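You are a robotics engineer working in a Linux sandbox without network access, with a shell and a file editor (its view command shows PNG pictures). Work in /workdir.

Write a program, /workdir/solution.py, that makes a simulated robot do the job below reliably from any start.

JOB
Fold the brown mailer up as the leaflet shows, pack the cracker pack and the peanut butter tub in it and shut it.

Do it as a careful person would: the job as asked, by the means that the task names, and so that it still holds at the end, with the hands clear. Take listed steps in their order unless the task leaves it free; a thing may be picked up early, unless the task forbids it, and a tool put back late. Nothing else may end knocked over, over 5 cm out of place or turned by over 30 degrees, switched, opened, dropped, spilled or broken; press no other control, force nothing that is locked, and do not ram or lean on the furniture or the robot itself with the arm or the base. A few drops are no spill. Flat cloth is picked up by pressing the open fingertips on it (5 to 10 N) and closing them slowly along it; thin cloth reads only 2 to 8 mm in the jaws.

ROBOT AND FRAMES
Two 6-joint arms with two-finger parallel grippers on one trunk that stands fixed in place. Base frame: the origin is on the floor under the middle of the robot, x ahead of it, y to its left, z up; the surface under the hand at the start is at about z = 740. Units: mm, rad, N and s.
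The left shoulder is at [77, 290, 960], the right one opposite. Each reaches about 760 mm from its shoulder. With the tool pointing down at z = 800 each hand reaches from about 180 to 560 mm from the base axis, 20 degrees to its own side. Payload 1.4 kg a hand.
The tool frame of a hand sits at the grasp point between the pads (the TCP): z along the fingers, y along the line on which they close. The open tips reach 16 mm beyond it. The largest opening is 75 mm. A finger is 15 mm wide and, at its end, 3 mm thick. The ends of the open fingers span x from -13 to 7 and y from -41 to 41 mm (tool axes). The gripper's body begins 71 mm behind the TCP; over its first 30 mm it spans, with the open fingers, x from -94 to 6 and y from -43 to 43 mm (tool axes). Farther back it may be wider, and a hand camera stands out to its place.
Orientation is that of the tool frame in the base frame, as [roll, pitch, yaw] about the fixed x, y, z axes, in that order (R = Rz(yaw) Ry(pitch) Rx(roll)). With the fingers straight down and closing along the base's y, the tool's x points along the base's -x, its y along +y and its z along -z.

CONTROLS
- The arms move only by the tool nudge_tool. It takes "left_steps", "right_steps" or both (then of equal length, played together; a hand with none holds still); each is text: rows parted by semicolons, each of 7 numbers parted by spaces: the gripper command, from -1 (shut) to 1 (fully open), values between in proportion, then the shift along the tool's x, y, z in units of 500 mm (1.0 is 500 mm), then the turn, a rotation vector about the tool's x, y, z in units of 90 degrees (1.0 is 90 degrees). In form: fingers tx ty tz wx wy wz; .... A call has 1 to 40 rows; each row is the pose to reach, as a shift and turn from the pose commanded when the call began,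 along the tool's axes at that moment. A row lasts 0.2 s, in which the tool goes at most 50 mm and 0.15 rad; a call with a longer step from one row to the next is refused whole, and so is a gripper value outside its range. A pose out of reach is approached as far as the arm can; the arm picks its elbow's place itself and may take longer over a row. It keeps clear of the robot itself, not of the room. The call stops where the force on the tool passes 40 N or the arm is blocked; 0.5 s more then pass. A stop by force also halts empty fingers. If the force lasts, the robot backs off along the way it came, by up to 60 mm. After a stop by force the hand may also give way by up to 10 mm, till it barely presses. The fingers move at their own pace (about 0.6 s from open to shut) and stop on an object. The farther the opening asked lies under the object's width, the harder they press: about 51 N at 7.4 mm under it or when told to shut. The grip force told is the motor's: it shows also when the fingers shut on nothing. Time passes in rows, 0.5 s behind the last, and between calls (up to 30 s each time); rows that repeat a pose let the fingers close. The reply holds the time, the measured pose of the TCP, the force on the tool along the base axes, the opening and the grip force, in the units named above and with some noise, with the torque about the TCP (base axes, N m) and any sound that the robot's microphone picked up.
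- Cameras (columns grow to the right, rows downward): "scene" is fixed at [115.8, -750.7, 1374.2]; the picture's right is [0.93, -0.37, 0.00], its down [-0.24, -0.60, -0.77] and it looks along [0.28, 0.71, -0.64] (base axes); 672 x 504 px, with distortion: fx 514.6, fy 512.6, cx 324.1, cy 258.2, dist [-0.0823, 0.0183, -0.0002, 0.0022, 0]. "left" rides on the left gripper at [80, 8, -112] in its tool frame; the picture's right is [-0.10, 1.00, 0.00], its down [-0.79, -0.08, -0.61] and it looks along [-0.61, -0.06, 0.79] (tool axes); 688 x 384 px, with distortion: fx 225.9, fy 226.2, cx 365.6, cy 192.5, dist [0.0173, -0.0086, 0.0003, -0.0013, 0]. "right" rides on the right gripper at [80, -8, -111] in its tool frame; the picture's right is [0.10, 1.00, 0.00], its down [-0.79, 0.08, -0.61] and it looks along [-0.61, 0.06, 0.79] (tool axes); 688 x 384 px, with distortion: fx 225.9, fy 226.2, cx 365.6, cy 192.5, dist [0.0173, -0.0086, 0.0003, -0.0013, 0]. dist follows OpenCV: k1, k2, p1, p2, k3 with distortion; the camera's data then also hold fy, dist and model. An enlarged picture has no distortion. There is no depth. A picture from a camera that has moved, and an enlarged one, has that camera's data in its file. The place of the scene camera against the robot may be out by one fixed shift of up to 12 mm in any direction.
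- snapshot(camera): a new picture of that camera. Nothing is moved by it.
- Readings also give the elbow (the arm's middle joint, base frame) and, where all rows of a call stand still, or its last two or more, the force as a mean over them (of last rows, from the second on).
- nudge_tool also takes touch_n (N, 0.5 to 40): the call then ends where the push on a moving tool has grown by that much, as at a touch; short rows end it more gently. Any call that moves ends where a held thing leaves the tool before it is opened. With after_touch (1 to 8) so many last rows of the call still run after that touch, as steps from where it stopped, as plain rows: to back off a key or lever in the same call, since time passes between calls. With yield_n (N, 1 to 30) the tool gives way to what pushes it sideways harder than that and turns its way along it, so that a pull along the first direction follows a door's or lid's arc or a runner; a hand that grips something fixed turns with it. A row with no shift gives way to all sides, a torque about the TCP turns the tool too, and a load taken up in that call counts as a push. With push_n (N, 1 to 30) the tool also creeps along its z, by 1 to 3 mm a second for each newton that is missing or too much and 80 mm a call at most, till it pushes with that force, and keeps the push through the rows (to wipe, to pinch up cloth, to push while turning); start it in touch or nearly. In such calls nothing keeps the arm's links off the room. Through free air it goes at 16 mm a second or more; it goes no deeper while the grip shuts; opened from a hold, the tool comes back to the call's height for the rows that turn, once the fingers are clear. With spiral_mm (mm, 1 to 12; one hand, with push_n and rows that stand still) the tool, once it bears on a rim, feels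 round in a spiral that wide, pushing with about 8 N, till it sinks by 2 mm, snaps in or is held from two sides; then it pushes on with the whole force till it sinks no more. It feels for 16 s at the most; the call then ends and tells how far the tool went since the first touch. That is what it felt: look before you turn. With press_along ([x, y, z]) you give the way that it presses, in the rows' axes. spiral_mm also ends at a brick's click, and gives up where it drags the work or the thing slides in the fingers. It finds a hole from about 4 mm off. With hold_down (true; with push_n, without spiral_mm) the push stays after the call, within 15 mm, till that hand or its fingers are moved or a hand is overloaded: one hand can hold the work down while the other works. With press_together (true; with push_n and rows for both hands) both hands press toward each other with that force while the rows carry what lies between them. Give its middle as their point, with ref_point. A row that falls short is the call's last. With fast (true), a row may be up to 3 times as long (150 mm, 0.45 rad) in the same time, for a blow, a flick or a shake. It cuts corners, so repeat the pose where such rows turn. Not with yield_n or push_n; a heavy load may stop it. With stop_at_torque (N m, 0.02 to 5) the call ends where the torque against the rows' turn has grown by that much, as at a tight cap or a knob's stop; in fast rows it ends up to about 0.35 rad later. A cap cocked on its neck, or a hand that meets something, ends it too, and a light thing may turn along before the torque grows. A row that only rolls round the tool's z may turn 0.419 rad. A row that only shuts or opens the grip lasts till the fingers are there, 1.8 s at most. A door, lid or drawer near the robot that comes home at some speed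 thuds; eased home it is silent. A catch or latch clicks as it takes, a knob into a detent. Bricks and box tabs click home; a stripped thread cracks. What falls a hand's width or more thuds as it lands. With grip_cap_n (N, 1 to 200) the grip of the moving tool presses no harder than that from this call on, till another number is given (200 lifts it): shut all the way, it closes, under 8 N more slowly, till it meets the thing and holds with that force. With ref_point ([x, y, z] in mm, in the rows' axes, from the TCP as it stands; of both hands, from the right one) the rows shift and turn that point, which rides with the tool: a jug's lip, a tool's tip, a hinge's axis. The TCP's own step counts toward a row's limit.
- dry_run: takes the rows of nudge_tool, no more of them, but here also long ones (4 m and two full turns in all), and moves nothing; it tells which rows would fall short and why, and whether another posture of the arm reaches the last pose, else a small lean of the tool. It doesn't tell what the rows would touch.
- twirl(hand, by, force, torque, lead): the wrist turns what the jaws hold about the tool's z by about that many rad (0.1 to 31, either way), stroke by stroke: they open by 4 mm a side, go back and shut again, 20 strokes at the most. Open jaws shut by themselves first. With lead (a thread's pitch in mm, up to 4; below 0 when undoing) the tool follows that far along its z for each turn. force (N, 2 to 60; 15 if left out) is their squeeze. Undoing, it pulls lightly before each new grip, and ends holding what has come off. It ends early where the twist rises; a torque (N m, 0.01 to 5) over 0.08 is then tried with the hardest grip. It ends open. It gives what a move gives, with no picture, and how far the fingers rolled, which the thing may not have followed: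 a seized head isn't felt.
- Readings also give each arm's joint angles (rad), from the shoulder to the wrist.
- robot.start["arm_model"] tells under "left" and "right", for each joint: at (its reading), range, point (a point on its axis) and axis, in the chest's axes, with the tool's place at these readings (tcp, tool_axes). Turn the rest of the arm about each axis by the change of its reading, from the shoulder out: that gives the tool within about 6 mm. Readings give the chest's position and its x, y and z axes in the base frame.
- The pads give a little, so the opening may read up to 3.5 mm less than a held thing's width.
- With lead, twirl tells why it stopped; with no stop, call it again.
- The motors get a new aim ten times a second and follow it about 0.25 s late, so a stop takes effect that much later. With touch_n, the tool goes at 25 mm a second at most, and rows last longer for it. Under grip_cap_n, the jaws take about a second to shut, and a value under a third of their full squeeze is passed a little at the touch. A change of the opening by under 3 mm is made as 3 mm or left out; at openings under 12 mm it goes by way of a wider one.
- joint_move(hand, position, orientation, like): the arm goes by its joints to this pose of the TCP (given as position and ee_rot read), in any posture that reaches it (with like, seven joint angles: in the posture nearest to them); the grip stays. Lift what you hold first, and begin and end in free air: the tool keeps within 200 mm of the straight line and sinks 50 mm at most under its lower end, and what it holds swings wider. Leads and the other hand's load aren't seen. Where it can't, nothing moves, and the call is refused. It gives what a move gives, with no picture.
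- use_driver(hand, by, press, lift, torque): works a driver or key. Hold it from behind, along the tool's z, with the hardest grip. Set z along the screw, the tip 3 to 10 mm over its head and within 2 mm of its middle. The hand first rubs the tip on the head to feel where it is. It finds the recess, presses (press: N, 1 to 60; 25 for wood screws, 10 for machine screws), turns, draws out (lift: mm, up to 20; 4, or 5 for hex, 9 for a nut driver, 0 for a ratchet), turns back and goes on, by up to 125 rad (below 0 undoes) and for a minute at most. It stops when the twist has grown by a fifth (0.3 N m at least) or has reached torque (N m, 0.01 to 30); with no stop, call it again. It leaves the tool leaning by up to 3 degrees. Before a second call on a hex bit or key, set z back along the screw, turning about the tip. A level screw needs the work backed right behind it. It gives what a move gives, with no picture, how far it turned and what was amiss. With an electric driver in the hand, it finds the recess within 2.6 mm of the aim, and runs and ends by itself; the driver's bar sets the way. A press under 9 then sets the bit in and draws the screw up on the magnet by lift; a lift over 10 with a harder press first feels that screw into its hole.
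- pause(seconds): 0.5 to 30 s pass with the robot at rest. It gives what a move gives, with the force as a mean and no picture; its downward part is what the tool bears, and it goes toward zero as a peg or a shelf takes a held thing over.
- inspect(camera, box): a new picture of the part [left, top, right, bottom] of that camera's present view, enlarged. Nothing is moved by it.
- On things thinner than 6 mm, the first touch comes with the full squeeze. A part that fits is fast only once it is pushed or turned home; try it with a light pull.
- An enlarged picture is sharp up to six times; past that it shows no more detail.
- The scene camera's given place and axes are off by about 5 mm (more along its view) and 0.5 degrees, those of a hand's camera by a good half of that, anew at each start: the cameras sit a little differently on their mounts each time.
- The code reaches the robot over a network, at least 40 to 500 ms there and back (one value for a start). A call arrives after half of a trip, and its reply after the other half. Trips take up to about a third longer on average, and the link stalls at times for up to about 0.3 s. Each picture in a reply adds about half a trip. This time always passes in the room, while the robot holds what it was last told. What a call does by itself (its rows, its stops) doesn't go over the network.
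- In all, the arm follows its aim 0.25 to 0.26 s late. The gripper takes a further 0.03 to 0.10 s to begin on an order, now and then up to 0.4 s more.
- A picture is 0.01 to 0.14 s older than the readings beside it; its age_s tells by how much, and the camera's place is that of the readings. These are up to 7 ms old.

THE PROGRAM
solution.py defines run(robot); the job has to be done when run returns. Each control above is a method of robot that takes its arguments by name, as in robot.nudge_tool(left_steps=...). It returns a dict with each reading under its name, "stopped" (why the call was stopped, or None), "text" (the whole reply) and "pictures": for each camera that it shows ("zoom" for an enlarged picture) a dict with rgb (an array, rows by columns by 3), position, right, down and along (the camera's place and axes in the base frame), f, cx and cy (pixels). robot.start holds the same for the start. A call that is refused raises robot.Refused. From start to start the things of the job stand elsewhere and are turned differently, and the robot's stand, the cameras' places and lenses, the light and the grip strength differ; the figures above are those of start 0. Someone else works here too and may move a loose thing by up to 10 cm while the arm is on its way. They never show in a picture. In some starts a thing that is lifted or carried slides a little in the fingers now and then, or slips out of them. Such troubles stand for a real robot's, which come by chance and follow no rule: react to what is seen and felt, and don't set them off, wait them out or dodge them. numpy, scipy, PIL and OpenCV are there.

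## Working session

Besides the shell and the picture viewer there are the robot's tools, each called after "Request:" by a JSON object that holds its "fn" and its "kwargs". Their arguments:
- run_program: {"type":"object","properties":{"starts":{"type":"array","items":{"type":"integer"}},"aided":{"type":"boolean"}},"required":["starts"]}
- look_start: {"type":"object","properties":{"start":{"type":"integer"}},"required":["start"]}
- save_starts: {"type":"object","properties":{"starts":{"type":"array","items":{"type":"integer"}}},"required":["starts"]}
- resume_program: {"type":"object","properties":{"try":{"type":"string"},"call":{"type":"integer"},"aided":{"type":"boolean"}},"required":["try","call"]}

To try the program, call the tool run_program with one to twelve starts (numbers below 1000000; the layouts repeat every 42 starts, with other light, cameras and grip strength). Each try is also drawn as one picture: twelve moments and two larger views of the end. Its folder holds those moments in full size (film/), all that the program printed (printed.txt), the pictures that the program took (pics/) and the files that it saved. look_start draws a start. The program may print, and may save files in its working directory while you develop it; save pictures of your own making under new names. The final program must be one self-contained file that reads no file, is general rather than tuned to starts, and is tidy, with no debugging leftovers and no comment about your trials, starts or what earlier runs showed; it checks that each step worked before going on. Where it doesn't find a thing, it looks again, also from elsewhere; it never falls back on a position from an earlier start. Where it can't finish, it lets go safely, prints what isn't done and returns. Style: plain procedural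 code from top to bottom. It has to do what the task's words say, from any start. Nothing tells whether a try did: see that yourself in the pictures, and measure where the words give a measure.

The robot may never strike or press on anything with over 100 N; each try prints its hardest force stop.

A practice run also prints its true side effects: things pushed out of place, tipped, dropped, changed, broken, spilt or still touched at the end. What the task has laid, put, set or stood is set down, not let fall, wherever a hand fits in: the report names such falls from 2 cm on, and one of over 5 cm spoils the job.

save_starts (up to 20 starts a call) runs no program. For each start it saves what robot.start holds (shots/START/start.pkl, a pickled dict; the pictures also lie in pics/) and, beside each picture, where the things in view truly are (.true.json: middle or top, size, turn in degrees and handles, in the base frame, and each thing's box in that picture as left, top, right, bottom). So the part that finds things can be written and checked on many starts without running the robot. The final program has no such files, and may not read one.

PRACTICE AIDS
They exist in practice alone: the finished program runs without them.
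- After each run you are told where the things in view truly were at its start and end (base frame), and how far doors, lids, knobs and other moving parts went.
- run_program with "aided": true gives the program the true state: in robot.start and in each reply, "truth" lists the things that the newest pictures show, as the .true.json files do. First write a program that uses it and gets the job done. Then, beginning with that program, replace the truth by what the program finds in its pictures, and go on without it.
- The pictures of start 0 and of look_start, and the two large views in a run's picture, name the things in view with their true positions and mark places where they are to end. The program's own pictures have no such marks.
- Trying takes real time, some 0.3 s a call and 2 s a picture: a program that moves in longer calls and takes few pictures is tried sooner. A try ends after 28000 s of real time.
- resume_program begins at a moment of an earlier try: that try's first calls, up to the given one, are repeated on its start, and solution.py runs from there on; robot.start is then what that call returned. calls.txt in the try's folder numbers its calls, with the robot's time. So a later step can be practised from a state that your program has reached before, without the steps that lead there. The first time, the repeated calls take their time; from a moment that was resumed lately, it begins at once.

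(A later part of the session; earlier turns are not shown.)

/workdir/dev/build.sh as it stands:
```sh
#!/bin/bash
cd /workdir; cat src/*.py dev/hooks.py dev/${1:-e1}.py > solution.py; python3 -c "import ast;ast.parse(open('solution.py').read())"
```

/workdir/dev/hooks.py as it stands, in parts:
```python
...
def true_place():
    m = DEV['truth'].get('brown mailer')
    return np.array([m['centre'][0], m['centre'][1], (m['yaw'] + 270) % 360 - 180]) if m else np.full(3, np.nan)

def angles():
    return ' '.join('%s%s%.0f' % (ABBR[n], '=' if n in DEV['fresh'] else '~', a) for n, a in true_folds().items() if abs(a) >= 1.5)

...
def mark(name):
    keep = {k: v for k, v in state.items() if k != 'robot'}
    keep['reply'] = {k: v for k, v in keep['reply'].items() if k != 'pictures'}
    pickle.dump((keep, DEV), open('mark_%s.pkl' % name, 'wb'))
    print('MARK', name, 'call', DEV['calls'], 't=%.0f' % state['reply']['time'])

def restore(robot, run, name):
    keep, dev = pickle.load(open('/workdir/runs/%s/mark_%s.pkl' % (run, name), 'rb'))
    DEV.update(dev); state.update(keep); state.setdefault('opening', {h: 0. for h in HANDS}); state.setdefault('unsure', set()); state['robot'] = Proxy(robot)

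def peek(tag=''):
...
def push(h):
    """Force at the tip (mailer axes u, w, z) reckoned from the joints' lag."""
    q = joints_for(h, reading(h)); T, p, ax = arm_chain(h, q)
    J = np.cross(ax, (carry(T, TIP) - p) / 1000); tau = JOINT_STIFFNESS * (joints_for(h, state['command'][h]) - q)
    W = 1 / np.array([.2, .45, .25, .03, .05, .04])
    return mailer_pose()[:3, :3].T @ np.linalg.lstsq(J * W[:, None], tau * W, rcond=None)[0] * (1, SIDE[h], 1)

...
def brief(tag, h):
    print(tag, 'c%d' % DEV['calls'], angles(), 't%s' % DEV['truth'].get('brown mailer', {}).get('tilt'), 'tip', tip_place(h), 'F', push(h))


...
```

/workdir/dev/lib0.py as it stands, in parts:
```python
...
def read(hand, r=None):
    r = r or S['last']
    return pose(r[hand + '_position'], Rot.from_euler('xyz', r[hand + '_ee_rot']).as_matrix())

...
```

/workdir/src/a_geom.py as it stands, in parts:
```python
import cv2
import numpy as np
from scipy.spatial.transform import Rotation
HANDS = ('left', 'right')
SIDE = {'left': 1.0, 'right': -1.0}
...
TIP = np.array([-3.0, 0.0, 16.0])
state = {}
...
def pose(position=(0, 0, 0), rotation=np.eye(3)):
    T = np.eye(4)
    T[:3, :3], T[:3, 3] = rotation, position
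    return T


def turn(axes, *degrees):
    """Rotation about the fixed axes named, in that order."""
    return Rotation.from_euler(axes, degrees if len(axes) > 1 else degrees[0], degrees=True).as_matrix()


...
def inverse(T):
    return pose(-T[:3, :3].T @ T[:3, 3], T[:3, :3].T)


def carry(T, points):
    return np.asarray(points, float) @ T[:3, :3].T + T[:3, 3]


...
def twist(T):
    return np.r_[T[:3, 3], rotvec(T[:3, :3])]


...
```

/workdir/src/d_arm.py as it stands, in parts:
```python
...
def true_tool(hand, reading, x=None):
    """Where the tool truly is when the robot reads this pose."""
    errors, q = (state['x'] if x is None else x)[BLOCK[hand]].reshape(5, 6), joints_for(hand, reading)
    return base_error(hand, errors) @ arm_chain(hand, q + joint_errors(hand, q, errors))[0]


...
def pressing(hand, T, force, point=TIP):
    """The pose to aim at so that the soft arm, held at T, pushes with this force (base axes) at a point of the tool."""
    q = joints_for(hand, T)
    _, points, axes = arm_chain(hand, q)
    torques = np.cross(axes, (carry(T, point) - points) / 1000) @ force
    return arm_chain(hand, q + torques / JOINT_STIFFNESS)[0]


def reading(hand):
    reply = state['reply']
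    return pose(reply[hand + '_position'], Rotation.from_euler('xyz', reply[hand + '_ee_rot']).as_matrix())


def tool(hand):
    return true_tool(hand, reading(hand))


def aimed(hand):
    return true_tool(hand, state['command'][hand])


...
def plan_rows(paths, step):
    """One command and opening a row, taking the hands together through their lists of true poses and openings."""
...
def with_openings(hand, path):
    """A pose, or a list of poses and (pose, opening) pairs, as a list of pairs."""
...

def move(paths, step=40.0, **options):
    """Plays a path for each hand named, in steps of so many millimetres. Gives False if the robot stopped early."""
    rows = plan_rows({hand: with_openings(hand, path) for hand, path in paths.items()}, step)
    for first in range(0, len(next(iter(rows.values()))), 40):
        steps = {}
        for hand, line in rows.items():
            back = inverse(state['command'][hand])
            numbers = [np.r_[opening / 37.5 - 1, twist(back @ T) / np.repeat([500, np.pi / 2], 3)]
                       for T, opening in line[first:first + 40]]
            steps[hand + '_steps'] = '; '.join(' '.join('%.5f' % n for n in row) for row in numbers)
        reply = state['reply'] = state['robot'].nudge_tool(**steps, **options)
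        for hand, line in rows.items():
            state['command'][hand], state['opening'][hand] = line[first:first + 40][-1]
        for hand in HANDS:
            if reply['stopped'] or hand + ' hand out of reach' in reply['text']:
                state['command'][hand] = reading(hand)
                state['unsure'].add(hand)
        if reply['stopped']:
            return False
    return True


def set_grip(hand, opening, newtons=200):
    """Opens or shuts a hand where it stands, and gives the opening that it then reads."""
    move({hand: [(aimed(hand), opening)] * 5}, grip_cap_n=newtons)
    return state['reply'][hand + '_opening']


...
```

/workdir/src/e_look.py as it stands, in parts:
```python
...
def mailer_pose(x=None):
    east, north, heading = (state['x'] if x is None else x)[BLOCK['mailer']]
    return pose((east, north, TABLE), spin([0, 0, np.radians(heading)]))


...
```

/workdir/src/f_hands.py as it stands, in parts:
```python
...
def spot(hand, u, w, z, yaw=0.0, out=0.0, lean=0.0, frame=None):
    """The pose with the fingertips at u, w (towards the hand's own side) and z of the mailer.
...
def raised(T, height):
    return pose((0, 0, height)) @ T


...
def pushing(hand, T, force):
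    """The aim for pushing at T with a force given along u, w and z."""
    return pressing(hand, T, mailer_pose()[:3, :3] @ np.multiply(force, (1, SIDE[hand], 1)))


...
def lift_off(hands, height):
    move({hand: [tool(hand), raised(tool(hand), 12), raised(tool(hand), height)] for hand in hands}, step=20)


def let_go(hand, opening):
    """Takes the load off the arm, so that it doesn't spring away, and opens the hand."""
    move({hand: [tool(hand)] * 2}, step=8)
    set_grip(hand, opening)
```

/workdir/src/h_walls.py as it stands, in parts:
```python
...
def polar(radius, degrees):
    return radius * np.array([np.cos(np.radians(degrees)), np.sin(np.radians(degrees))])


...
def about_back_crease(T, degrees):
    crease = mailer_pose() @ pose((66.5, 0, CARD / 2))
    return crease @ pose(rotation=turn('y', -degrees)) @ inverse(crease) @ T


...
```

```bash
cd /workdir; python3 - <<'EOF'
s=open('src/d_arm.py').read()
old=s[s.index("def move(paths"):s.index("def set_grip")]
new='''def play(rows, options):
    """Sends up to 40 rows for each hand. Gives the number of rows that were played before any stop."""
    steps = {}
    for hand, line in rows.items():
        back = inverse(state['command'][hand])
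        numbers = [np.r_[opening / 37.5 - 1, twist(back @ T) / np.repeat([500, np.pi / 2], 3)] for T, opening in line]
        steps[hand + '_steps'] = '; '.join(' '.join('%.5f' % n for n in row) for row in numbers)
    reply = state['reply'] = state['robot'].nudge_tool(**steps, **options)
    row = re.search(r'in row (\\d+)', reply['stopped'] or '')
    for hand, line in rows.items():
        state['command'][hand], state['opening'][hand] = line[int(row[1]) - 1 if row else -1]
    for hand in HANDS:
        if reply['stopped'] or hand + ' hand out of reach' in reply['text']:
            state['unsure'].add(hand)
        if reply['stopped']:
            state['command'][hand] = reading(hand)
    return int(row[1]) if row else len(line)


def move(paths, step=40.0, **options):
    """Plays a path for each hand named, in steps of so many millimetres. Gives False if a hand was blocked."""
    rows = plan_rows({hand: with_openings(hand, path) for hand, path in paths.items()}, step)
    waiting = {hand: (state['command'][hand], state['opening'][hand]) for hand in HANDS if hand not in paths}
    while len(next(iter(rows.values()))):
        done = play({hand: line[:40] for hand, line in rows.items()}, options)
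        rows = {hand: line[done:] for hand, line in rows.items()}
        stopped = state['reply']['stopped']
        if stopped:
            go_on = 'held thing' in stopped
            goals = {**waiting, **{hand: line[0] for hand, line in rows.items() if line and go_on}}
            if goals:
                play(plan_rows({hand: [(true_tool(hand, T), opening)] for hand, (T, opening) in goals.items()}, 10), {})
            if not go_on:
                return False
    return True


'''
open('src/d_arm.py','w').write(s.replace(old,new))
s=open('src/a_geom.py').read()
open('src/a_geom.py','w').write(s.replace("import cv2\n","import re\n\nimport cv2\n",1))
EOF
grep -n "stopped" runs/049_start16/texts.txt | head; grep -A12 "^#157" runs/049_start16/texts.txt | cut -c1-250;  grep -A8 "^#158" runs/049_start16/texts.txt | cut -c1-250; grep -A8 "^#156" runs/049_start16/texts.txt | cut -c1-250
cat > dev/e1.py <<'EOF'

def jaws(hand,w,z,opening,out,lean,u=0,down=0):
    w,z=polar(opening/2,-out)+(w,z)
    return pushing(hand,spot(hand,u,w,z,0,out,lean),(0,0,-down)),opening

def run(robot):
    restore(robot,'049_start16','kept')
    h='right'
    keep=aimed('left')
    pivot=mailer_pose()@pose((0,108,0))
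    move({'left':pivot@pose(rotation=turn('x',-5))@inverse(pivot)@keep},step=5)
    move({h:[jaws(h,275,90,0,35,5),jaws(h,272,22,0,35,5)]},step=25)
    move({h:[jaws(h,265,7,0,35,5),jaws(h,234,7,0,35,5)]},step=8)
    move({'left':keep,h:jaws(h,232,20,0,35,5)},step=5)
    move({h:[jaws(h,*k) for k in [(228,45,10,35,10),(212,75,30,35,15),(190,100,40,35,25),(160,114,40,35,30),(128,112,40,35,30),(110,96,40,35,30)]]},step=8); brief('up',h)
    mark('up')
    for k in [(98,86,40,35,30),(86,82,42,28,30),(77,74,42,20,30),(76,62,40,10,30),(80,50,36,5,30),(86,38,30,0,30),(93,30,22,0,30),(98,28,14,0,30)]:
        move({h:jaws(h,*k)},step=6); brief(k[:2],h); print('    ',state['reply'][h+'_opening'],state['reply'][h+'_grip_force'])
    mark('in')
    print(set_grip(h,0,8)); brief('sq',h)
    move({h:pushing(h,tool(h),(0,0,-18))},step=5); brief('dn',h)
    print(set_grip(h,40)); brief('open',h)
    lift_off([h],90)
    peek()
EOF
dev/build.sh
```

```text
1268:stopped in row 2 (right hand): the held thing left the tool; the commanded pose is now the measured one
#157 nudge_tool
time: 290.7
left_position: [383.6, 41.2, 796.5]
left_ee_rot: [-3.094, 0.574, -3.122]
left_wrist_force: [1.5, 0.7, 0.9]
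left_wrist_torque: [-0.04, 0.08, 0.04]
left_opening: 2.3
left_grip_force: 54.9
left_joint angles: [0.75, 0.499, 0.0, 2.03, 0.147, 1.922, 0.672]
left_elbow: [166.8, 200.0, 1192.2]
right_position: [350.8, -151.7, 771.3]
right_ee_rot: [-3.089, 0.504, -3.096]
right_wrist_force: [0.0, -0.2, -0.4]
#158 nudge_tool
time: 292.3
left_position: [381.9, 42.3, 795.8]
left_ee_rot: [-3.098, 0.565, -3.124]
left_wrist_force: [-1.8, 1.9, 4.1]
left_wrist_torque: [-0.23, -0.08, 0.04]
left_opening: 2.3
left_grip_force: 55.3
left_joint angles: [0.75, 0.499, 0.0, 2.03, 0.154, 1.918, 0.672]
#156 nudge_tool
time: 288.7
left_position: [378.2, 41.8, 792.4]
left_ee_rot: [-3.098, 0.55, -3.133]
left_wrist_force: [-0.7, 0.9, 14.9]
left_wrist_torque: [-0.01, -0.06, -0.01]
left_opening: 2.3
left_grip_force: 55.1
left_joint angles: [0.752, 0.504, 0.0, 2.033, 0.159, 1.906, 0.672]
```

Request:
{"fn": "resume_program", "kwargs": {"try": "049_start16", "call": 139, "aided": true}}

```text
start 16: the program ran to its end; ended at 297 s after 19 calls; force stops 0; side effects: taster left back ear is still touched; taster left dust is still touched; picture: runs/050_start16/film.png
truly, at the start (base frame, mm): brown mailer middle [317.0, -63.0, 741.0], turned -121.0 degrees; cracker pack middle [428.0, -468.0, 749.0], turned 176.0 degrees; brown mailer inside top [321.0, -65.0, 743.0], turned -121.0 degrees; peanut butter tub middle [460.0, 274.0, 752.0], turned -111.0 degrees; brown mailer left front ear middle [302.0, 104.0, 741.0], turned to -0.0 degrees (shut 90.0, open 0.0); brown mailer left outer wall middle [392.0, 60.0, 741.0], turned to 0.0 degrees (shut 90.0, open 0.0); brown mailer left wall top middle [411.0, 92.0, 741.0], turned to 0.0 degrees (shut 90.0, open 0.0); brown mailer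 left inner wall middle [431.0, 124.0, 741.0], turned to 0.0 degrees (shut 90.0, open 0.0); brown mailer front wall middle [231.0, -10.0, 741.0], turned to 0.0 degrees (shut 90.0, open 0.0); brown mailer right outer wall middle [243.0, -185.0, 741.0], turned to 0.0 degrees (shut 90.0, open 0.0); brown mailer right back ear middle [333.0, -230.0, 741.0], turned to 0.0 degrees (shut 90.0, open 0.0); brown mailer left back ear middle [473.0, 1.0, 741.0], turned to 0.0 degrees (shut 90.0, open 0.0); brown mailer right wall top middle [223.0, -217.0, 741.0], turned to 0.0 degrees (shut 90.0, open 0.0); brown mailer right inner wall middle [204.0, -249.0, 741.0], turned to 0.0 degrees (shut 90.0, open 0.0); brown mailer right front ear middle [162.0, -126.0, 741.0], turned to -0.0 degrees (shut 90.0, open 0.0); brown mailer back wall middle [404.0, -115.0, 741.0], turned to -0.0 degrees (shut 90.0, open 0.0)
truly, at the end (base frame, mm): brown mailer middle [374.0, -54.0, 742.0], turned -88.0 degrees; cracker pack middle [428.0, -468.0, 749.0], turned 176.0 degrees; brown mailer inside top [378.0, -54.0, 743.0], turned -88.0 degrees; peanut butter tub middle [460.0, 274.0, 752.0], turned -111.0 degrees; brown mailer left back ear middle [406.0, 53.0, 774.0], turned to 87.4 degrees (shut 90.0, open 0.0); brown mailer left front ear middle [330.0, 48.0, 778.0], turned to 91.9 degrees (shut 90.0, open 0.0); brown mailer left outer wall middle [369.0, 89.0, 742.0], turned to 0.5 degrees (shut 90.0, open 0.0); brown mailer right inner wall middle [379.0, -174.0, 815.0], turned to 68.2 degrees (shut 90.0, open 0.0); brown mailer right front ear middle [338.0, -162.0, 778.0], turned to 87.1 degrees (shut 90.0, open 0.0); brown mailer right wall top middle [380.0, -205.0, 799.0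], turned to 37.8 degrees (shut 90.0, open 0.0); brown mailer left wall top middle [367.0, 127.0, 742.0], turned to 0.2 degrees (shut 90.0, open 0.0); brown mailer right outer wall middle [379.0, -184.0, 769.0], turned to 51.4 degrees (shut 90.0, open 0.0); brown mailer left lid wing middle [438.0, 71.0, 876.0], turned to -1.9 degrees (shut 90.0, open 0.0); brown mailer right back ear middle [414.0, -158.0, 774.0], turned to 89.6 degrees (shut 90.0, open 0.0); brown mailer back wall middle [440.0, -52.0, 776.0], turned to 91.3 degrees (shut 90.0, open 0.0); brown mailer left inner wall middle [366.0, 164.0, 743.0], turned to -0.0 degrees (shut 90.0, open 0.0)
truly, parts that move: brown mailer left front ear turns from 90 (shut) to 0 (open) degrees: -0 at the start, -42.7 to 162.6 on the way, 91.9 at the end; brown mailer left outer wall turns from 90 (shut) to 0 (open) degrees: 0 at the start, 0 to 3.8 on the way, 0.5 at the end; brown mailer left wall top turns from 90 (shut) to 0 (open) degrees: 0 at the start, 0 to 0.3 on the way, 0.2 at the end; brown mailer left inner wall turns from 90 (shut) to 0 (open) degrees: 0 at the start, 0 to 0 on the way, -0 at the end; brown mailer front wall turns from 90 (shut) to 0 (open) degrees: 0 at the start, 0 to 93.6 on the way, 83.5 at the end; brown mailer right outer wall turns from 90 (shut) to 0 (open) degrees: 0 at the start, 0 to 90.4 on the way, 51.4 at the end; brown mailer right back ear turns from 90 (shut) to 0 (open) degrees: 0 at the start, 0 to 91.6 on the way, 89.6 at the end; brown mailer left back ear turns from 90 (shut) to 0 (open) degrees: 0 at the start, 0 to 90.2 on the way, 87.4 at the end
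up c144 F~83 B=92 L~-5 lfe=92 lbe=90 rfe=90 rbe=90 ro=86 rt=6 ri=5 rw=-3 t0 tip [  5.5 129.6  89.6] F [ 2.4 -3.5 -4.3]
MARK up call 144 t=276
(98, 86) c145 F~83 B=92 L~-5 lfe=92 lbe=90 rfe=90 rbe=90 ro=86 rt=13 ri=10 rw=-3 t0 tip [ 10.4 126.5  79.8] F [ 4.3 -7.6 -7.8]
     39.9 0.2
(86, 82) c146 F~83 B=92 L~-5 lfe=92 lbe=90 rfe=90 rbe=90 ro=90 rt=29 ri=13 rw=-7 t0 tip [ 11.9 117.9  78.1] F [  4.6  -7.6 -10.3]
     42.6 0.0
(77, 74) c147 F~83 B=92 L~-5 lfe=92 lbe=89 rfe=90 rbe=90 ro=90 rt=49 ri=13 rw=-5 t0 tip [ 12.7 113.8  77.1] F [  5.   -7.5 -12.2]
     42.6 0.0
(76, 62) c148 F~83 B=91 L~-5 lfe=92 lbe=89 rfe=90 rbe=92 ro=90 rt=66 ri=14 rw=-2 t0 tip [ 13.2 110.5  76.7] F [  6.9  -6.3 -16. ]
     38.8 0.0
(80, 50) c149 F~83 B=91 L~-5 lfe=92 lbe=89 rfe=90 rbe=91 ro=90 rt=68 ri=41 rw=-2 t0 tip [21.6 95.4 69.3] F [  3.6  -2.5 -11.3]
     35.7 0.0
(86, 38) c150 F~83 B=91 L~-5 lfe=92 lbe=89 rfe=90 rbe=91 ro=90 rt=68 ri=61 rw=-2 t0 tip [23.2 91.8 60. ] F [ 1.4 -0.6 -8. ]
     30.0 1.1
(93, 30) c151 F~83 B=91 L~-5 lfe=92 lbe=89 rfe=90 rbe=91 ro=90 rt=67 ri=91 rw=-2 t0 tip [20.  96.1 45.2] F [ 0.9 -0.5 -6.4]
     22.0 0.9
(98, 28) c152 F~83 B=91 L~-5 lfe=92 lbe=89 rfe=90 rbe=90 ro=90 rt=67 ri=108 rw=-2 t0 tip [ 18.4 100.8  42.4] F [ 0.4 -0.8 -5.6]
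     12.2 1.4
MARK in call 152 t=287
9.1
sq c153 F~83 B=91 L~-5 lfe=92 lbe=90 rfe=90 rbe=90 ro=90 rt=67 ri=113 rw=-2 t0 tip [ 17.  101.2  40.7] F [-0.3 -0.7 -4.5]
  REACH call 154 ["right hand out of reach, approached as far as the arm can: row 15 (row 15: the arm would meet the robot's body; short by 6.0 mm and 0.017 rad)"]
dn c154 F~83 B=91 L~-5 lfe=92 lbe=90 rfe=90 rbe=90 ro=90 rt=67 ri=113 rw=-2 t0 tip [ 13.1 102.4  36.1] F [ -2.2   0.3 -14.2]
40.3
open c155 F=84 B=91 L~-5 lfe=92 lbe=90 rfe=90 rbe=90 ro=90 rt=64 ri=116 rw~-2 t0 tip [-28.5 118.3   8. ] F [-1.9  0.9 -5.3]
PEEK  c158 box [374. -54.   2.]  F~84 B=91 L~-5 lfe=92 lbe=87 lw=-2 rfe=87 rbe=90 ro=51 rt=38 ri=68
```

```bash
cd /workdir
cat > dev/e1.py <<'EOF'

def jaws(hand,w,z,opening,out,lean,inward=0,down=0,u=-5):
    w,z=polar(opening/2,-out)+(w,z)
    T=spot(hand,u,w,z,0,out,lean)
    return pressing(hand,T,mailer_pose()[:3,:3]@(0,-SIDE[hand]*inward,-down),TIP+(0,-SIDE[hand]*opening/2,0)),opening

def inner_tip(h):
    return carry(inverse(mailer_pose())@tool(h),TIP+(0,-SIDE[h]*state['reply'][h+'_opening']/2,0))*(1,SIDE[h],1)

def run(robot):
    restore(robot,'050_start16','up')
    h='right'
    for k in [(107,92,36,33,25,9,1),(100,88,36,28,24,11,5),(95,85,36,22,23,9,9),(90,78,34,15,22,4,12),(88,70,32,10,22,0,14),(88,62,30,5,22,-1,14),(89,54,28,0,22,-1,12),(91,44,24,0,22,0,8),(94,34,18,0,22,0,5),(98,26,14,0,22,0,3)]:
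        move({h:jaws(h,*k)},step=6); print(k[:2],angles(),inner_tip(h),push(h),state['reply'][h+'_opening'],state['reply'][h+'_grip_force'])
    mark('in')
    print(set_grip(h,0)); brief('sq',h)
    let_go(h,40); brief('open',h)
    lift_off([h],90)
    peek()
EOF
dev/build.sh
```

```text
(no output)
```

Request:
{"fn": "resume_program", "kwargs": {"try": "050_start16", "call": 144, "aided": true}}

```text
start 16: the program ran to its end; ended at 295 s after 16 calls; force stops 0; side effects: taster left back ear is still touched; taster lid is still touched; picture: runs/051_start16/film.png
truly, at the start (base frame, mm): brown mailer middle [317.0, -63.0, 741.0], turned -121.0 degrees; cracker pack middle [428.0, -468.0, 749.0], turned 176.0 degrees; brown mailer inside top [321.0, -65.0, 743.0], turned -121.0 degrees; peanut butter tub middle [460.0, 274.0, 752.0], turned -111.0 degrees; brown mailer left front ear middle [302.0, 104.0, 741.0], turned to -0.0 degrees (shut 90.0, open 0.0); brown mailer left outer wall middle [392.0, 60.0, 741.0], turned to 0.0 degrees (shut 90.0, open 0.0); brown mailer left wall top middle [411.0, 92.0, 741.0], turned to 0.0 degrees (shut 90.0, open 0.0); brown mailer left inner wall middle [431.0, 124.0, 741.0], turned to 0.0 degrees (shut 90.0, open 0.0); brown mailer front wall middle [231.0, -10.0, 741.0], turned to 0.0 degrees (shut 90.0, open 0.0); brown mailer right outer wall middle [243.0, -185.0, 741.0], turned to 0.0 degrees (shut 90.0, open 0.0); brown mailer right back ear middle [333.0, -230.0, 741.0], turned to 0.0 degrees (shut 90.0, open 0.0); brown mailer left back ear middle [473.0, 1.0, 741.0], turned to 0.0 degrees (shut 90.0, open 0.0); brown mailer right wall top middle [223.0, -217.0, 741.0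], turned to 0.0 degrees (shut 90.0, open 0.0); brown mailer right inner wall middle [204.0, -249.0, 741.0], turned to 0.0 degrees (shut 90.0, open 0.0); brown mailer right front ear middle [162.0, -126.0, 741.0], turned to -0.0 degrees (shut 90.0, open 0.0); brown mailer back wall middle [404.0, -115.0, 741.0], turned to -0.0 degrees (shut 90.0, open 0.0)
truly, at the end (base frame, mm): brown mailer middle [365.0, -50.0, 741.0], turned -93.0 degrees; cracker pack middle [428.0, -468.0, 749.0], turned 176.0 degrees; brown mailer inside top [369.0, -50.0, 743.0], turned -93.0 degrees; peanut butter tub middle [460.0, 274.0, 752.0], turned -111.0 degrees; brown mailer left back ear middle [406.0, 52.0, 774.0], turned to 92.1 degrees (shut 90.0, open 0.0); brown mailer left front ear middle [329.0, 56.0, 778.0], turned to 91.9 degrees (shut 90.0, open 0.0); brown mailer right inner wall middle [359.0, -171.0, 818.0], turned to 72.6 degrees (shut 90.0, open 0.0); brown mailer left outer wall middle [372.0, 93.0, 742.0], turned to 0.6 degrees (shut 90.0, open 0.0); brown mailer right lid wing middle [428.0, -176.0, 876.0], turned to -1.4 degrees (shut 90.0, open 0.0); brown mailer right wall top middle [357.0, -201.0, 799.0], turned to 29.0 degrees (shut 90.0, open 0.0); brown mailer left wall top middle [374.0, 131.0, 742.0], turned to 0.2 degrees (shut 90.0, open 0.0); brown mailer right front ear middle [319.0, -153.0, 778.0], turned to 88.5 degrees (shut 90.0, open 0.0); brown mailer left lid wing middle [439.0, 70.0, 876.0], turned to 0.0 degrees (shut 90.0, open 0.0); brown mailer right outer wall middle [358.0, -179.0, 769.0], turned to 51.5 degrees (shut 90.0, open 0.0); brown mailer right back ear middle [395.0, -156.0, 774.0], turned to 90.0 degrees (shut 90.0,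 open 0.0); brown mailer back wall middle [430.0, -53.0, 776.0], turned to 91.3 degrees (shut 90.0, open 0.0)
truly, parts that move: brown mailer left front ear turns from 90 (shut) to 0 (open) degrees: -0 at the start, -0 to 92 on the way, 91.9 at the end; brown mailer left outer wall turns from 90 (shut) to 0 (open) degrees: 0 at the start, 0 to 3.8 on the way, 0.6 at the end; brown mailer left wall top turns from 90 (shut) to 0 (open) degrees: 0 at the start, 0 to 0.3 on the way, 0.2 at the end; brown mailer left inner wall turns from 90 (shut) to 0 (open) degrees: 0 at the start, 0 to 0 on the way, -0 at the end; brown mailer front wall turns from 90 (shut) to 0 (open) degrees: 0 at the start, 0 to 83.2 on the way, 83.2 at the end; brown mailer right outer wall turns from 90 (shut) to 0 (open) degrees: 0 at the start, 0 to 90.4 on the way, 51.5 at the end; brown mailer right back ear turns from 90 (shut) to 0 (open) degrees: 0 at the start, 0 to 90.7 on the way, 90 at the end; brown mailer left back ear turns from 90 (shut) to 0 (open) degrees: 0 at the start, 0 to 94.8 on the way, 92.1 at the end
(107, 92) F~83 B=92 L~-5 lfe=92 lbe=90 rfe=90 rbe=90 ro=86 rt=18 ri=14 rw=-3 [ -0.8  99.6 100.3] [-0.2 -7.2 -2.5] 36.5 0.0
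(100, 88) F~83 B=92 L~-5 lfe=92 lbe=95 rfe=90 rbe=90 ro=90 rt=28 ri=19 rw=-6 [-15.   81.8  94.4] [ 0.3 -5.6 -4.6] 36.9 0.0
(95, 85) F~83 B=92 L~-5 lfe=92 lbe=95 rfe=90 rbe=90 ro=90 rt=31 ri=29 rw=-6 [-14.7  78.6  89.6] [ 0.6 -4.5 -8.7] 36.9 0.0
(90, 78) F~83 B=92 L~-5 lfe=92 lbe=95 rfe=90 rbe=90 ro=90 rt=32 ri=56 rw=-4 [-14.   77.5  79.3] [  0.4  -0.2 -10.8] 34.2 1.1
(88, 70) F~83 B=91 L~-5 lfe=92 lbe=95 rfe=90 rbe=90 ro=90 rt=34 ri=107 [-15.5  85.2  62.2] [-1.1  3.3 -8.4] 31.5 1.7
(88, 62) F~83 B=91 L~-5 lfe=92 lbe=95 rfe=90 rbe=91 ro=90 rt=37 ri=126 [-20.7  87.4  47. ] [-2.5  4.6 -1.9] 31.5 2.0
(89, 54) F~83 B=91 L~-5 lfe=92 lbe=95 rfe=90 rbe=91 ro=90 rt=38 ri=126 [-21.4  86.1  41.1] [-1.1  4.  -2.7] 28.9 1.2
(91, 44) F=83 B=91 L~-5 lfe=92 lbe=95 rfe=90 rbe=91 ro=90 rt=40 ri=125 [-19.5  84.6  37. ] [ 0.7  2.6 -4.2] 23.6 1.1
(94, 34) F=83 B=91 L~-5 lfe=92 lbe=94 rfe=90 rbe=91 ro=90 rt=43 ri=125 [-16.8  86.   32.3] [ 1.8  2.  -5.4] 18.2 2.1
(98, 26) F=83 B=91 L~-5 lfe=92 lbe=94 rfe=90 rbe=90 ro=90 rt=49 ri=124 [-16.   89.4  29.5] [ 3.3  1.4 -8.3] 14.4 4.9
MARK in call 154 t=289
8.4
sq c155 F=83 B=91 L~-5 lfe=92 lbe=92 rfe=90 rbe=90 ro=90 rt=57 ri=122 t0 tip [ -8.6 101.2  28.5] F [ 1.6  0.7 -5.8]
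open c157 F=83 B=91 L~-5 lfe=92 lbe=92 rfe=90 rbe=90 ro=89 rt=45 ri=112 t0 tip [-6.7 97.9 29.5] F [-0.3  0.5  0.4]
PEEK  c160 box [365. -50.  -3.]  F~83 B=91 L~-5 lfe=92 lbe=92 rfe=88 rbe=90 ro=52 rt=29 ri=73
```

```bash
cd /workdir
cat > dev/e1.py <<'EOF'

def finger(hand,which,w,z,opening,out,lean=25,inward=0,down=0,u=8):
    """which=+1 outer, -1 inner finger"""
    w,z=(w,z)-which*polar(opening/2,-out)
    T=spot(hand,u,w,z,0,out,lean)
    return pressing(hand,T,mailer_pose()[:3,:3]@(0,-SIDE[hand]*inward,-down),TIP+(0,which*SIDE[hand]*opening/2,0)),opening

def ftip(h,which):
    return carry(inverse(mailer_pose())@tool(h),TIP+(0,which*SIDE[h]*state['reply'][h+'_opening']/2,0))*(1,SIDE[h],1)

def pr(tag,h,which):
    print(tag,angles(),ftip(h,which),push(h),state['reply'][h+'_opening'],state['reply'][h+'_grip_force'],true_place())

def run(robot):
    restore(robot,'049_start16','kept')
    h='right'
    keep=aimed('left')
    pivot=mailer_pose()@pose((0,108,0))
    move({'left':pivot@pose(rotation=turn('x',-5))@inverse(pivot)@keep},step=5)
    O=lambda *k,**kw: finger(h,1,*k,**kw)
    move({h:[O(280,90,75,40),O(275,22,75,40)]},step=25)
    move({h:[O(268,5,75,40),O(234,5,75,40)]},step=8); pr('under',h,1)
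    move({'left':keep,h:O(234,18,75,40)},step=5); pr('down',h,1)
    for R,a,out in [(127,22,40),(124,45,40),(114,65,35),(100,80,27),(88,89,20)]:
        w,z=polar(R,a)+(108.3,1.5)
        move({h:O(w,z,75,out,inward=3*np.sin(np.radians(a)))},step=8); pr((R,a),h,1)
    dz=88-ftip(h,1)[2]
    move({h:raised(aimed(h),dz)},step=5); pr('fix',h,1)
    mark('up')
    for w,z,i,d in [(105,88,6,6),(101,86,8,13),(96,83,7,15),(92,77,4,17),(91,70,1,18),(91,64,0,18)]:
        move({h:O(w,z,75,20,inward=i,down=d)},step=6); pr((w,z),h,1)
    move({h:[O(92,72,75,20),O(105,90,75,20),O(150,90,75,30),O(175,110,75,30),O(180,160,75,30)]},step=10); pr('rel',h,1)
    mark('creased')
    peek()
EOF
dev/build.sh
```

```text
(no output)
```

Request:
{"fn": "resume_program", "kwargs": {"try": "049_start16", "call": 139, "aided": true}}

```text
start 16: the program ran to its end; ended at 295 s after 19 calls; force stops 0; side effects: taster left back ear is still touched; taster lid is still touched; taster left dust is still touched; picture: runs/052_start16/film.png
truly, at the start (base frame, mm): brown mailer middle [317.0, -63.0, 741.0], turned -121.0 degrees; cracker pack middle [428.0, -468.0, 749.0], turned 176.0 degrees; brown mailer inside top [321.0, -65.0, 743.0], turned -121.0 degrees; peanut butter tub middle [460.0, 274.0, 752.0], turned -111.0 degrees; brown mailer left front ear middle [302.0, 104.0, 741.0], turned to -0.0 degrees (shut 90.0, open 0.0); brown mailer left outer wall middle [392.0, 60.0, 741.0], turned to 0.0 degrees (shut 90.0, open 0.0); brown mailer left wall top middle [411.0, 92.0, 741.0], turned to 0.0 degrees (shut 90.0, open 0.0); brown mailer left inner wall middle [431.0, 124.0, 741.0], turned to 0.0 degrees (shut 90.0, open 0.0); brown mailer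 front wall middle [231.0, -10.0, 741.0], turned to 0.0 degrees (shut 90.0, open 0.0); brown mailer right outer wall middle [243.0, -185.0, 741.0], turned to 0.0 degrees (shut 90.0, open 0.0); brown mailer right back ear middle [333.0, -230.0, 741.0], turned to 0.0 degrees (shut 90.0, open 0.0); brown mailer left back ear middle [473.0, 1.0, 741.0], turned to 0.0 degrees (shut 90.0, open 0.0); brown mailer right wall top middle [223.0, -217.0, 741.0], turned to 0.0 degrees (shut 90.0, open 0.0); brown mailer right inner wall middle [204.0, -249.0, 741.0], turned to 0.0 degrees (shut 90.0, open 0.0); brown mailer right front ear middle [162.0, -126.0, 741.0], turned to -0.0 degrees (shut 90.0, open 0.0); brown mailer back wall middle [404.0, -115.0, 741.0], turned to -0.0 degrees (shut 90.0, open 0.0)
truly, at the end (base frame, mm): brown mailer middle [369.0, -53.0, 742.0], turned -91.0 degrees; cracker pack middle [428.0, -468.0, 749.0], turned 176.0 degrees; brown mailer inside top [373.0, -53.0, 743.0], turned -91.0 degrees; peanut butter tub middle [460.0, 274.0, 752.0], turned -111.0 degrees; brown mailer left back ear middle [406.0, 52.0, 774.0], turned to 89.8 degrees (shut 90.0, open 0.0); brown mailer left front ear middle [330.0, 51.0, 778.0], turned to 92.0 degrees (shut 90.0, open 0.0); brown mailer left outer wall middle [371.0, 90.0, 742.0], turned to 0.7 degrees (shut 90.0, open 0.0); brown mailer left wall top middle [371.0, 128.0, 742.0], turned to 0.2 degrees (shut 90.0, open 0.0); brown mailer right inner wall middle [367.0, -206.0, 835.0], turned to 1.5 degrees (shut 90.0, open 0.0); brown mailer right lid wing middle [436.0, -177.0, 876.0], turned to -1.5 degrees (shut 90.0, open 0.0); brown mailer left lid wing middle [438.0, 69.0, 876.0], turned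 to 0.0 degrees (shut 90.0, open 0.0); brown mailer back wall middle [435.0, -54.0, 776.0], turned to 91.5 degrees (shut 90.0, open 0.0); brown mailer left inner wall middle [372.0, 165.0, 743.0], turned to -0.0 degrees (shut 90.0, open 0.0); brown mailer right wall top middle [367.0, -206.0, 798.0], turned to 38.5 degrees (shut 90.0, open 0.0); brown mailer front wall middle [299.0, -52.0, 776.0], turned to 83.7 degrees (shut 90.0, open 0.0); brown mailer lid middle [436.0, -54.0, 875.0], turned to -3.8 degrees (shut 90.0, open 0.0)
truly, parts that move: brown mailer left front ear turns from 90 (shut) to 0 (open) degrees: -0 at the start, -0 to 92 on the way, 92 at the end; brown mailer left outer wall turns from 90 (shut) to 0 (open) degrees: 0 at the start, 0 to 3.9 on the way, 0.7 at the end; brown mailer left wall top turns from 90 (shut) to 0 (open) degrees: 0 at the start, 0 to 0.3 on the way, 0.2 at the end; brown mailer left inner wall turns from 90 (shut) to 0 (open) degrees: 0 at the start, 0 to 0 on the way, -0 at the end; brown mailer front wall turns from 90 (shut) to 0 (open) degrees: 0 at the start, 0 to 83.7 on the way, 83.7 at the end; brown mailer right outer wall turns from 90 (shut) to 0 (open) degrees: 0 at the start, 0 to 90.4 on the way, 90 at the end; brown mailer right back ear turns from 90 (shut) to 0 (open) degrees: 0 at the start, 0 to 90 on the way, 90 at the end; brown mailer left back ear turns from 90 (shut) to 0 (open) degrees: 0 at the start, 0 to 89.9 on the way, 89.8 at the end
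under F~83 B=92 L~-5 lfe=92 lbe=90 lo=4 rfe=90 rbe=89 [  8.7 236.1   6. ] [ 0.7 -1.3 -1.3] 74.9 0.1 [369. -54.  -1.]
down F~83 B=92 L~-5 lfe=92 lbe=90 rfe=90 rbe=89 ro=7 rt=4 ri=3 [  7.  233.8  16.2] [-0.7  0.6  0.9] 74.9 0.1 [369. -54.  -1.]
(127, 22) F~83 B=92 L~-5 lfe=92 lbe=90 rfe=90 rbe=89 ro=15 rt=8 ri=7 [  4.7 224.7  46.5] [-0.4 -0.4  1.2] 74.9 0.0 [369. -54.  -1.]
(124, 45) F~83 B=92 L~-5 lfe=92 lbe=90 rfe=90 rbe=89 ro=37 rt=9 ri=8 [  5.1 192.5  87.7] [-0.3 -0.8  1.2] 74.9 0.1 [369. -54.  -1.]
(114, 65) F~83 B=92 L~-5 lfe=92 lbe=90 rfe=90 rbe=89 ro=62 rt=7 ri=6 [  5.6 150.9 104.8] [-0.  -1.4  0.2] 74.9 0.1 [369. -54.  -1.]
(100, 80) F~83 B~92 L=-5 lfe=92 lbe=90 rfe=90 rbe=89 ro=82 rt=6 ri=5 rw=-2 [  7.9 117.  104.5] [ 0.4 -1.6 -0.8] 74.9 0.1 [369. -54.  -1.]
(88, 89) F~83 B~92 L=-5 lfe=92 lbe=90 rfe=90 rbe=90 ro=86 rt=9 ri=7 rw=-3 [ 11.4 109.2  95. ] [ 0.3 -3.6 -1.7] 74.9 0.0 [369. -53.  -1.]
fix F~83 B~92 L=-5 lfe=92 lbe=90 rfe=90 rbe=90 ro=86 rt=10 ri=7 rw=-3 [ 12.6 109.4  91.4] [ 2.  -5.4 -5.2] 74.9 0.1 [369. -53.  -1.]
MARK up call 149 t=280
(105, 88) F~83 B~92 L=-5 lfe=92 lbe=90 rfe=90 rbe=90 ro=86 rt=12 ri=10 rw=-3 [ 11.8 107.2  90.1] [ 0.5 -8.4 -7.8] 74.9 0.3 [369. -53.  -1.]
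(101, 86) F~83 B~92 L=-5 lfe=92 lbe=90 rfe=90 rbe=90 ro=90 rt=26 ri=10 rw=-7 [ 9.6 98.3 86.1] [ -1.2  -9.1 -10.2] 74.9 0.0 [369. -53.  -1.]
(96, 83) F~83 B~92 L=-5 lfe=92 lbe=90 rfe=90 rbe=90 ro=90 rt=29 ri=11 rw=-7 [ 9.4 97.2 85.2] [  0.1 -10.2 -15.1] 74.9 0.0 [369. -53.  -1.]
(92, 77) F~83 B~92 L=-4 lfe=92 lbe=90 rfe=90 rbe=90 ro=90 rt=65 ri=10 rw=-2 [ 8.5 92.9 77.5] [ -0.3  -6.9 -16.2] 74.9 0.1 [369. -53.  -1.]
(91, 70) F~83 B~92 L=-4 lfe=92 lbe=90 rfe=90 rbe=90 ro=90 rt=69 ri=10 rw=-2 [ 7.4 94.3 74.6] [  2.   -6.4 -22.3] 74.5 0.0 [369. -53.  -1.]
(91, 64) F~83 B~92 L=-4 lfe=92 lbe=90 rfe=90 rbe=90 ro=90 rt=71 ri=12 rw=-2 [ 6.1 95.6 70.9] [  3.5  -6.9 -25.5] 74.5 0.0 [369. -53.  -1.]
rel F=84 B=91 L=-4 lfe=92 lbe=90 rfe~90 rbe~90 ro~90 rt=38 ri=2 rw=-2 [  6.4 179.6 157.3] [-0.4  0.7  1.4] 74.9 0.2 [369. -53.  -1.]
MARK creased call 156 t=295
PEEK  c158 box [369. -53.  -1.]  F=84 B=92 L=-4 lfe=92 lbe=90 rfe~90 rbe~90 ro~90 rt=38 ri=2 rw=-2
```

```bash
cd /workdir
python3 - <<'EOF'
s=open('dev/e1.py').read()
s=s.replace("""    keep=aimed('left')
""","""    T=about_back_crease(tool('left'),-6)
    point=carry(inverse(T)@mailer_pose(),(52,105,0))
    move({'left':pressing('left',T,(0,0,-15),point)},step=5); brief('eased','left')
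    keep=aimed('left')
""")
s=s.replace("[(105,88,6,6),(101,86,8,13),(96,83,7,15),(92,77,4,17),(91,70,1,18),(91,64,0,18)]","[(105,88,6,6),(101,86,8,12),(96,83,7,14),(92,77,4,15),(91,70,1,15),(91,64,0,15)]")
s=s.replace("dz=88-","dz=90-").replace("(88,89,20)]","(90,89,20)]")
s=s.replace("""    peek()
""","""    peek()
    I=lambda *k,**kw: finger(h,-1,*k,**kw)
    move({h:[I(200,160,40,35),I(190,100,40,35)]},step=20)
    for k in [(150,100,60,35),(110,108,70,35),(75,100,70,35),(60,76,66,25),(58,58,60,15),(64,42,52,5),(74,30,42,0),(84,24,30,0),(92,21,20,0),(98,20,13,0)]:
        move({h:I(*k,down=2)},step=7); pr(k[:2],h,-1)
    mark('in')
    print(set_grip(h,0)); brief('sq',h)
    let_go(h,40); brief('open',h)
    lift_off([h],90)
    peek()
""")
open('dev/e1.py','w').write(s)
EOF
dev/build.sh
```

```text
(no output)
```

Request:
{"fn": "resume_program", "kwargs": {"try": "049_start16", "call": 139, "aided": true}}

```text
start 16: the program ran to its end; ended at 318 s after 36 calls; force stops 0; side effects: taster left back ear is still touched; taster lid is still touched; picture: runs/053_start16/film.png
truly, at the start (base frame, mm): brown mailer middle [317.0, -63.0, 741.0], turned -121.0 degrees; cracker pack middle [428.0, -468.0, 749.0], turned 176.0 degrees; brown mailer inside top [321.0, -65.0, 743.0], turned -121.0 degrees; peanut butter tub middle [460.0, 274.0, 752.0], turned -111.0 degrees; brown mailer left front ear middle [302.0, 104.0, 741.0], turned to -0.0 degrees (shut 90.0, open 0.0); brown mailer left outer wall middle [392.0, 60.0, 741.0], turned to 0.0 degrees (shut 90.0, open 0.0); brown mailer left wall top middle [411.0, 92.0, 741.0], turned to 0.0 degrees (shut 90.0, open 0.0); brown mailer left inner wall middle [431.0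, 124.0, 741.0], turned to 0.0 degrees (shut 90.0, open 0.0); brown mailer front wall middle [231.0, -10.0, 741.0], turned to 0.0 degrees (shut 90.0, open 0.0); brown mailer right outer wall middle [243.0, -185.0, 741.0], turned to 0.0 degrees (shut 90.0, open 0.0); brown mailer right back ear middle [333.0, -230.0, 741.0], turned to 0.0 degrees (shut 90.0, open 0.0); brown mailer left back ear middle [473.0, 1.0, 741.0], turned to 0.0 degrees (shut 90.0, open 0.0); brown mailer right wall top middle [223.0, -217.0, 741.0], turned to 0.0 degrees (shut 90.0, open 0.0); brown mailer right inner wall middle [204.0, -249.0, 741.0], turned to 0.0 degrees (shut 90.0, open 0.0); brown mailer right front ear middle [162.0, -126.0, 741.0], turned to -0.0 degrees (shut 90.0, open 0.0); brown mailer back wall middle [404.0, -115.0, 741.0], turned to -0.0 degrees (shut 90.0, open 0.0)
truly, at the end (base frame, mm): brown mailer middle [365.0, -50.0, 742.0], turned -93.0 degrees; cracker pack middle [428.0, -468.0, 749.0], turned 176.0 degrees; brown mailer inside top [369.0, -50.0, 743.0], turned -93.0 degrees; peanut butter tub middle [460.0, 274.0, 752.0], turned -111.0 degrees; brown mailer left back ear middle [409.0, 52.0, 777.0], turned to 91.6 degrees (shut 90.0, open 0.0); brown mailer left front ear middle [331.0, 56.0, 777.0], turned to 91.9 degrees (shut 90.0, open 0.0); brown mailer right inner wall middle [360.0, -165.0, 810.0], turned to 60.3 degrees (shut 90.0, open 0.0); brown mailer left outer wall middle [372.0, 93.0, 742.0], turned to 0.6 degrees (shut 90.0, open 0.0); brown mailer right lid wing middle [441.0, -176.0, 876.0], turned to 0.1 degrees (shut 90.0, open 0.0); brown mailer right wall top middle [358.0, -200.0, 800.0], turned to 54.6 degrees (shut 90.0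, open 0.0); brown mailer left wall top middle [374.0, 131.0, 742.0], turned to 0.2 degrees (shut 90.0, open 0.0); brown mailer right back ear middle [399.0, -157.0, 777.0], turned to 88.5 degrees (shut 90.0, open 0.0); brown mailer right front ear middle [321.0, -154.0, 777.0], turned to 88.1 degrees (shut 90.0, open 0.0); brown mailer right outer wall middle [359.0, -179.0, 769.0], turned to 51.8 degrees (shut 90.0, open 0.0); brown mailer left lid wing middle [454.0, 69.0, 875.0], turned to -0.9 degrees (shut 90.0, open 0.0); brown mailer back wall middle [434.0, -53.0, 776.0], turned to 86.4 degrees (shut 90.0, open 0.0)
truly, parts that move: brown mailer left front ear turns from 90 (shut) to 0 (open) degrees: -0 at the start, -0 to 92 on the way, 91.9 at the end; brown mailer left outer wall turns from 90 (shut) to 0 (open) degrees: 0 at the start, 0 to 3.4 on the way, 0.6 at the end; brown mailer left wall top turns from 90 (shut) to 0 (open) degrees: 0 at the start, 0 to 0.3 on the way, 0.2 at the end; brown mailer left inner wall turns from 90 (shut) to 0 (open) degrees: 0 at the start, 0 to 0 on the way, -0 at the end; brown mailer front wall turns from 90 (shut) to 0 (open) degrees: 0 at the start, 0 to 86 on the way, 86 at the end; brown mailer right outer wall turns from 90 (shut) to 0 (open) degrees: 0 at the start, 0 to 91.2 on the way, 51.8 at the end; brown mailer right back ear turns from 90 (shut) to 0 (open) degrees: 0 at the start, 0 to 107.9 on the way, 88.5 at the end; brown mailer left back ear turns from 90 (shut) to 0 (open) degrees: 0 at the start, 0 to 92.3 on the way, 91.6 at the end
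85.7 81.2] [-1.8 -4.6 -5.2] 74.9 0.0 [364. -50.  -4.]
(96, 83) F~83 B~86 L=-6 lfe=92 lbe=92 rfe=98 rbe=108 ro=91 rt=79 ri=9 [-0.1 83.8 75.9] [-2.4 -3.8 -5.9] 74.9 0.1 [363. -50.  -4.]
(92, 77) F~83 B~86 L=-6 lfe=92 lbe=92 rfe=98 rbe=107 ro=91 rt=81 ri=12 [-0.5 84.5 74.2] [  0.1  -4.5 -12.9] 74.9 0.0 [363. -50.  -4.]
(91, 70) F~83 B~86 L=-6 lfe=92 lbe=92 rfe=98 rbe=106 ro=91 rt=82 ri=15 [ 0.4 86.2 72.6] [  2.1  -4.  -17.8] 74.5 0.0 [363. -50.  -4.]
(91, 64) F~83 B~86 L=-6 lfe=92 lbe=92 rfe=97 rbe=105 ro=91 rt=82 ri=21 [ 0.4 87.1 70.9] [  3.8  -4.9 -21.8] 74.5 0.0 [363. -50.  -4.]
rel F=84 B=86 L=-6 lfe=92 lbe=92 rfe~97 rbe~105 ro~91 rt=46 ri=8 [  6.7 179.8 156.7] [-0.7  0.9  1.9] 74.9 0.0 [364. -50.  -3.]
MARK creased call 157 t=295
PEEK  c159 box [364. -50.  -3.]  F=84 B=86 L=-6 lfe=92 lbe=92 rfe~97 rbe~105 ro~91 rt=46 ri=8
(150, 100) F~84 B=86 L~-6 lfe=92 lbe=92 rfe=90 rbe=91 ro=51 rt=46 ri=8 [  4.6 152.4  94.1] [-0.4  0.5  0.6] 59.7 0.1 [365. -50.  -3.]
(110, 108) F~84 B=86 L~-6 lfe=92 lbe=92 rfe=90 rbe=91 ro=67 rt=49 ri=8 [  4.5 114.8  99.6] [-0.3 -0.3 -0.1] 69.5 0.0 [365. -50.  -3.]
(75, 100) F~84 B=86 L~-6 lfe=92 lbe=92 rfe=90 rbe=91 ro=87 rt=54 ri=8 [ 5.8 79.3 93.8] [-0.2 -0.3 -0.5] 69.5 0.1 [365. -50.  -3.]
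(60, 76) F~84 B=86 L~-6 lfe=92 lbe=92 rfe=90 rbe=91 ro=90 rt=80 ri=14 [ 6.3 64.2 74.3] [ 0.3 -0.9 -2.7] 66.5 0.1 [365. -50.  -3.]
(58, 58) F~84 B=86 L~-6 lfe=92 lbe=92 rfe=90 rbe=91 ro=90 rt=93 ri=19 [ 7.8 59.  59.3] [ 0.6 -0.3 -3.7] 59.7 0.4 [365. -50.  -3.]
(64, 42) F~84 B=86 L~-6 lfe=92 lbe=92 rfe=90 rbe=91 ro=90 rt=99 ri=26 [ 9.2 58.3 46.5] [ 0.2  1.3 -2.5] 51.7 0.3 [365. -50.  -3.]
(74, 30) F=86 B=86 L~-6 lfe=92 lbe=92 rfe=90 rbe=90 ro=90 rt=98 ri=45 [10.3 67.7 33.1] [-0.1  1.3 -1.7] 41.8 0.6 [365. -50.  -3.]
(84, 24) F=86 B=86 L~-6 lfe=92 lbe=92 rfe=90 rbe=90 ro=90 rt=99 ri=58 [10.9 78.5 28.7] [ 0.9  0.5 -4.8] 30.0 1.2 [365. -50.  -3.]
(92, 21) F~86 B=86 L~-6 lfe=92 lbe=92 rfe=90 rbe=90 ro=90 rt=92 ri=71 [11.  84.9 28.1] [ 2.6  0.1 -8.7] 23.2 20.5 [365. -50.  -3.]
(98, 20) F~86 B=86 L~-6 lfe=92 lbe=92 rfe=91 rbe=91 ro=90 rt=73 ri=99 [10.9 91.4 28. ] [ 2.8  0.2 -9. ] 15.2 21.3 [365. -50.  -3.]
MARK in call 170 t=311
8.7
sq c171 F~86 B=86 L~-6 lfe=92 lbe=92 rfe=90 rbe=90 ro=90 rt=69 ri=111 t0 tip [ 11.3 101.3  28. ] F [ 2.2 -0.  -7.8]
open c173 F~86 B=86 L~-6 lfe=92 lbe=92 rfe=89 rbe=89 ro=89 rt=70 ri=91 t0 tip [ 12.4 100.7  29. ] F [-0.   0.1 -0.2]
PEEK  c175 box [365. -50.  -3.]  F~86 B=86 L~-6 lfe=92 lbe=92 rfe=88 rbe=88 ro=52 rt=55 ri=60
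```

```bash
cd /workdir; cut -c1-170 runs/053*/printed.txt | head -12
```

```text
eased c140 F=83 B=87 L=-5 lfe=92 lbe=90 rfe=90 rbe~89 t0 tip [ 25.4 106.2  38.3] F [ -2.   -0.1 -13.5]
under F~83 B=86 L~-5 lfe=92 lbe=89 lo=3 rfe=90 rbe=89 [  8.3 236.6   6.2] [ 1.2 -2.2 -2.5] 74.9 0.1 [369. -54.  -1.]
down F~83 B=86 L~-5 lfe=92 lbe=90 rfe=90 rbe=89 ro=7 rt=3 ri=3 [  6.3 235.9  16.1] [-0.  -1.  -0.8] 74.9 0.1 [369. -54.  -1.]
(127, 22) F~83 B=86 L~-5 lfe=92 lbe=90 rfe=90 rbe=89 ro=15 rt=8 ri=7 [  4.  225.   46.6] [ 0.  -0.8  0.8] 74.9 0.0 [369. -54.  -1.]
(124, 45) F~83 B=86 L~-5 lfe=92 lbe=90 rfe=90 rbe=89 ro=36 rt=9 ri=8 [  4.8 194.   86.8] [ 0.1 -1.9  0. ] 74.9 0.1 [369. -54.  -1.]
(114, 65) F~83 B=86 L~-5 lfe=92 lbe=90 rfe=90 rbe=89 ro=62 rt=7 ri=6 [  5.2 150.  105.5] [ 0.2 -1.4 -0.1] 74.9 0.1 [368. -54.  -1.]
(100, 80) F~83 B=86 L~-5 lfe=92 lbe=90 rfe=90 rbe=89 ro=83 rt=5 ri=4 [  7.2 115.8 104.6] [ 0.5 -1.3 -0.7] 74.9 0.0 [368. -53.  -1.]
(90, 89) F~83 B~86 L=-6 lfe=92 lbe=90 rfe=90 rbe=90 ro=90 rt=8 ri=5 [  9.6 103.4  97.6] [ 0.6 -2.5 -1.6] 74.9 0.0 [368. -53.  -1.]
fix F~83 B~86 L=-6 lfe=92 lbe=90 rfe=91 rbe=92 ro=90 rt=10 ri=6 [ 11.4 103.4  92.9] [ 2.3 -4.4 -5.3] 74.9 0.1 [369. -53.  -1.]
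MARK up call 150 t=282
(105, 88) F~83 B~86 L=-6 lfe=92 lbe=90 rfe=98 rbe=107 ro=91 rt=14 ri=8 [ 8.1 99.  90.9] [-0.  -6.  -5.5] 74.9 0.0 [367. -52.  -2.]
(101, 86) F~83 B~86 L=-6 lfe=92 lbe=92 rfe=98 rbe=108 ro=91 rt=59 ri=10 [ 0.8 85.7 81.2] [-1.8 -4.6 -5.2] 74.9 0.0 [364. -50.  -4.]
```

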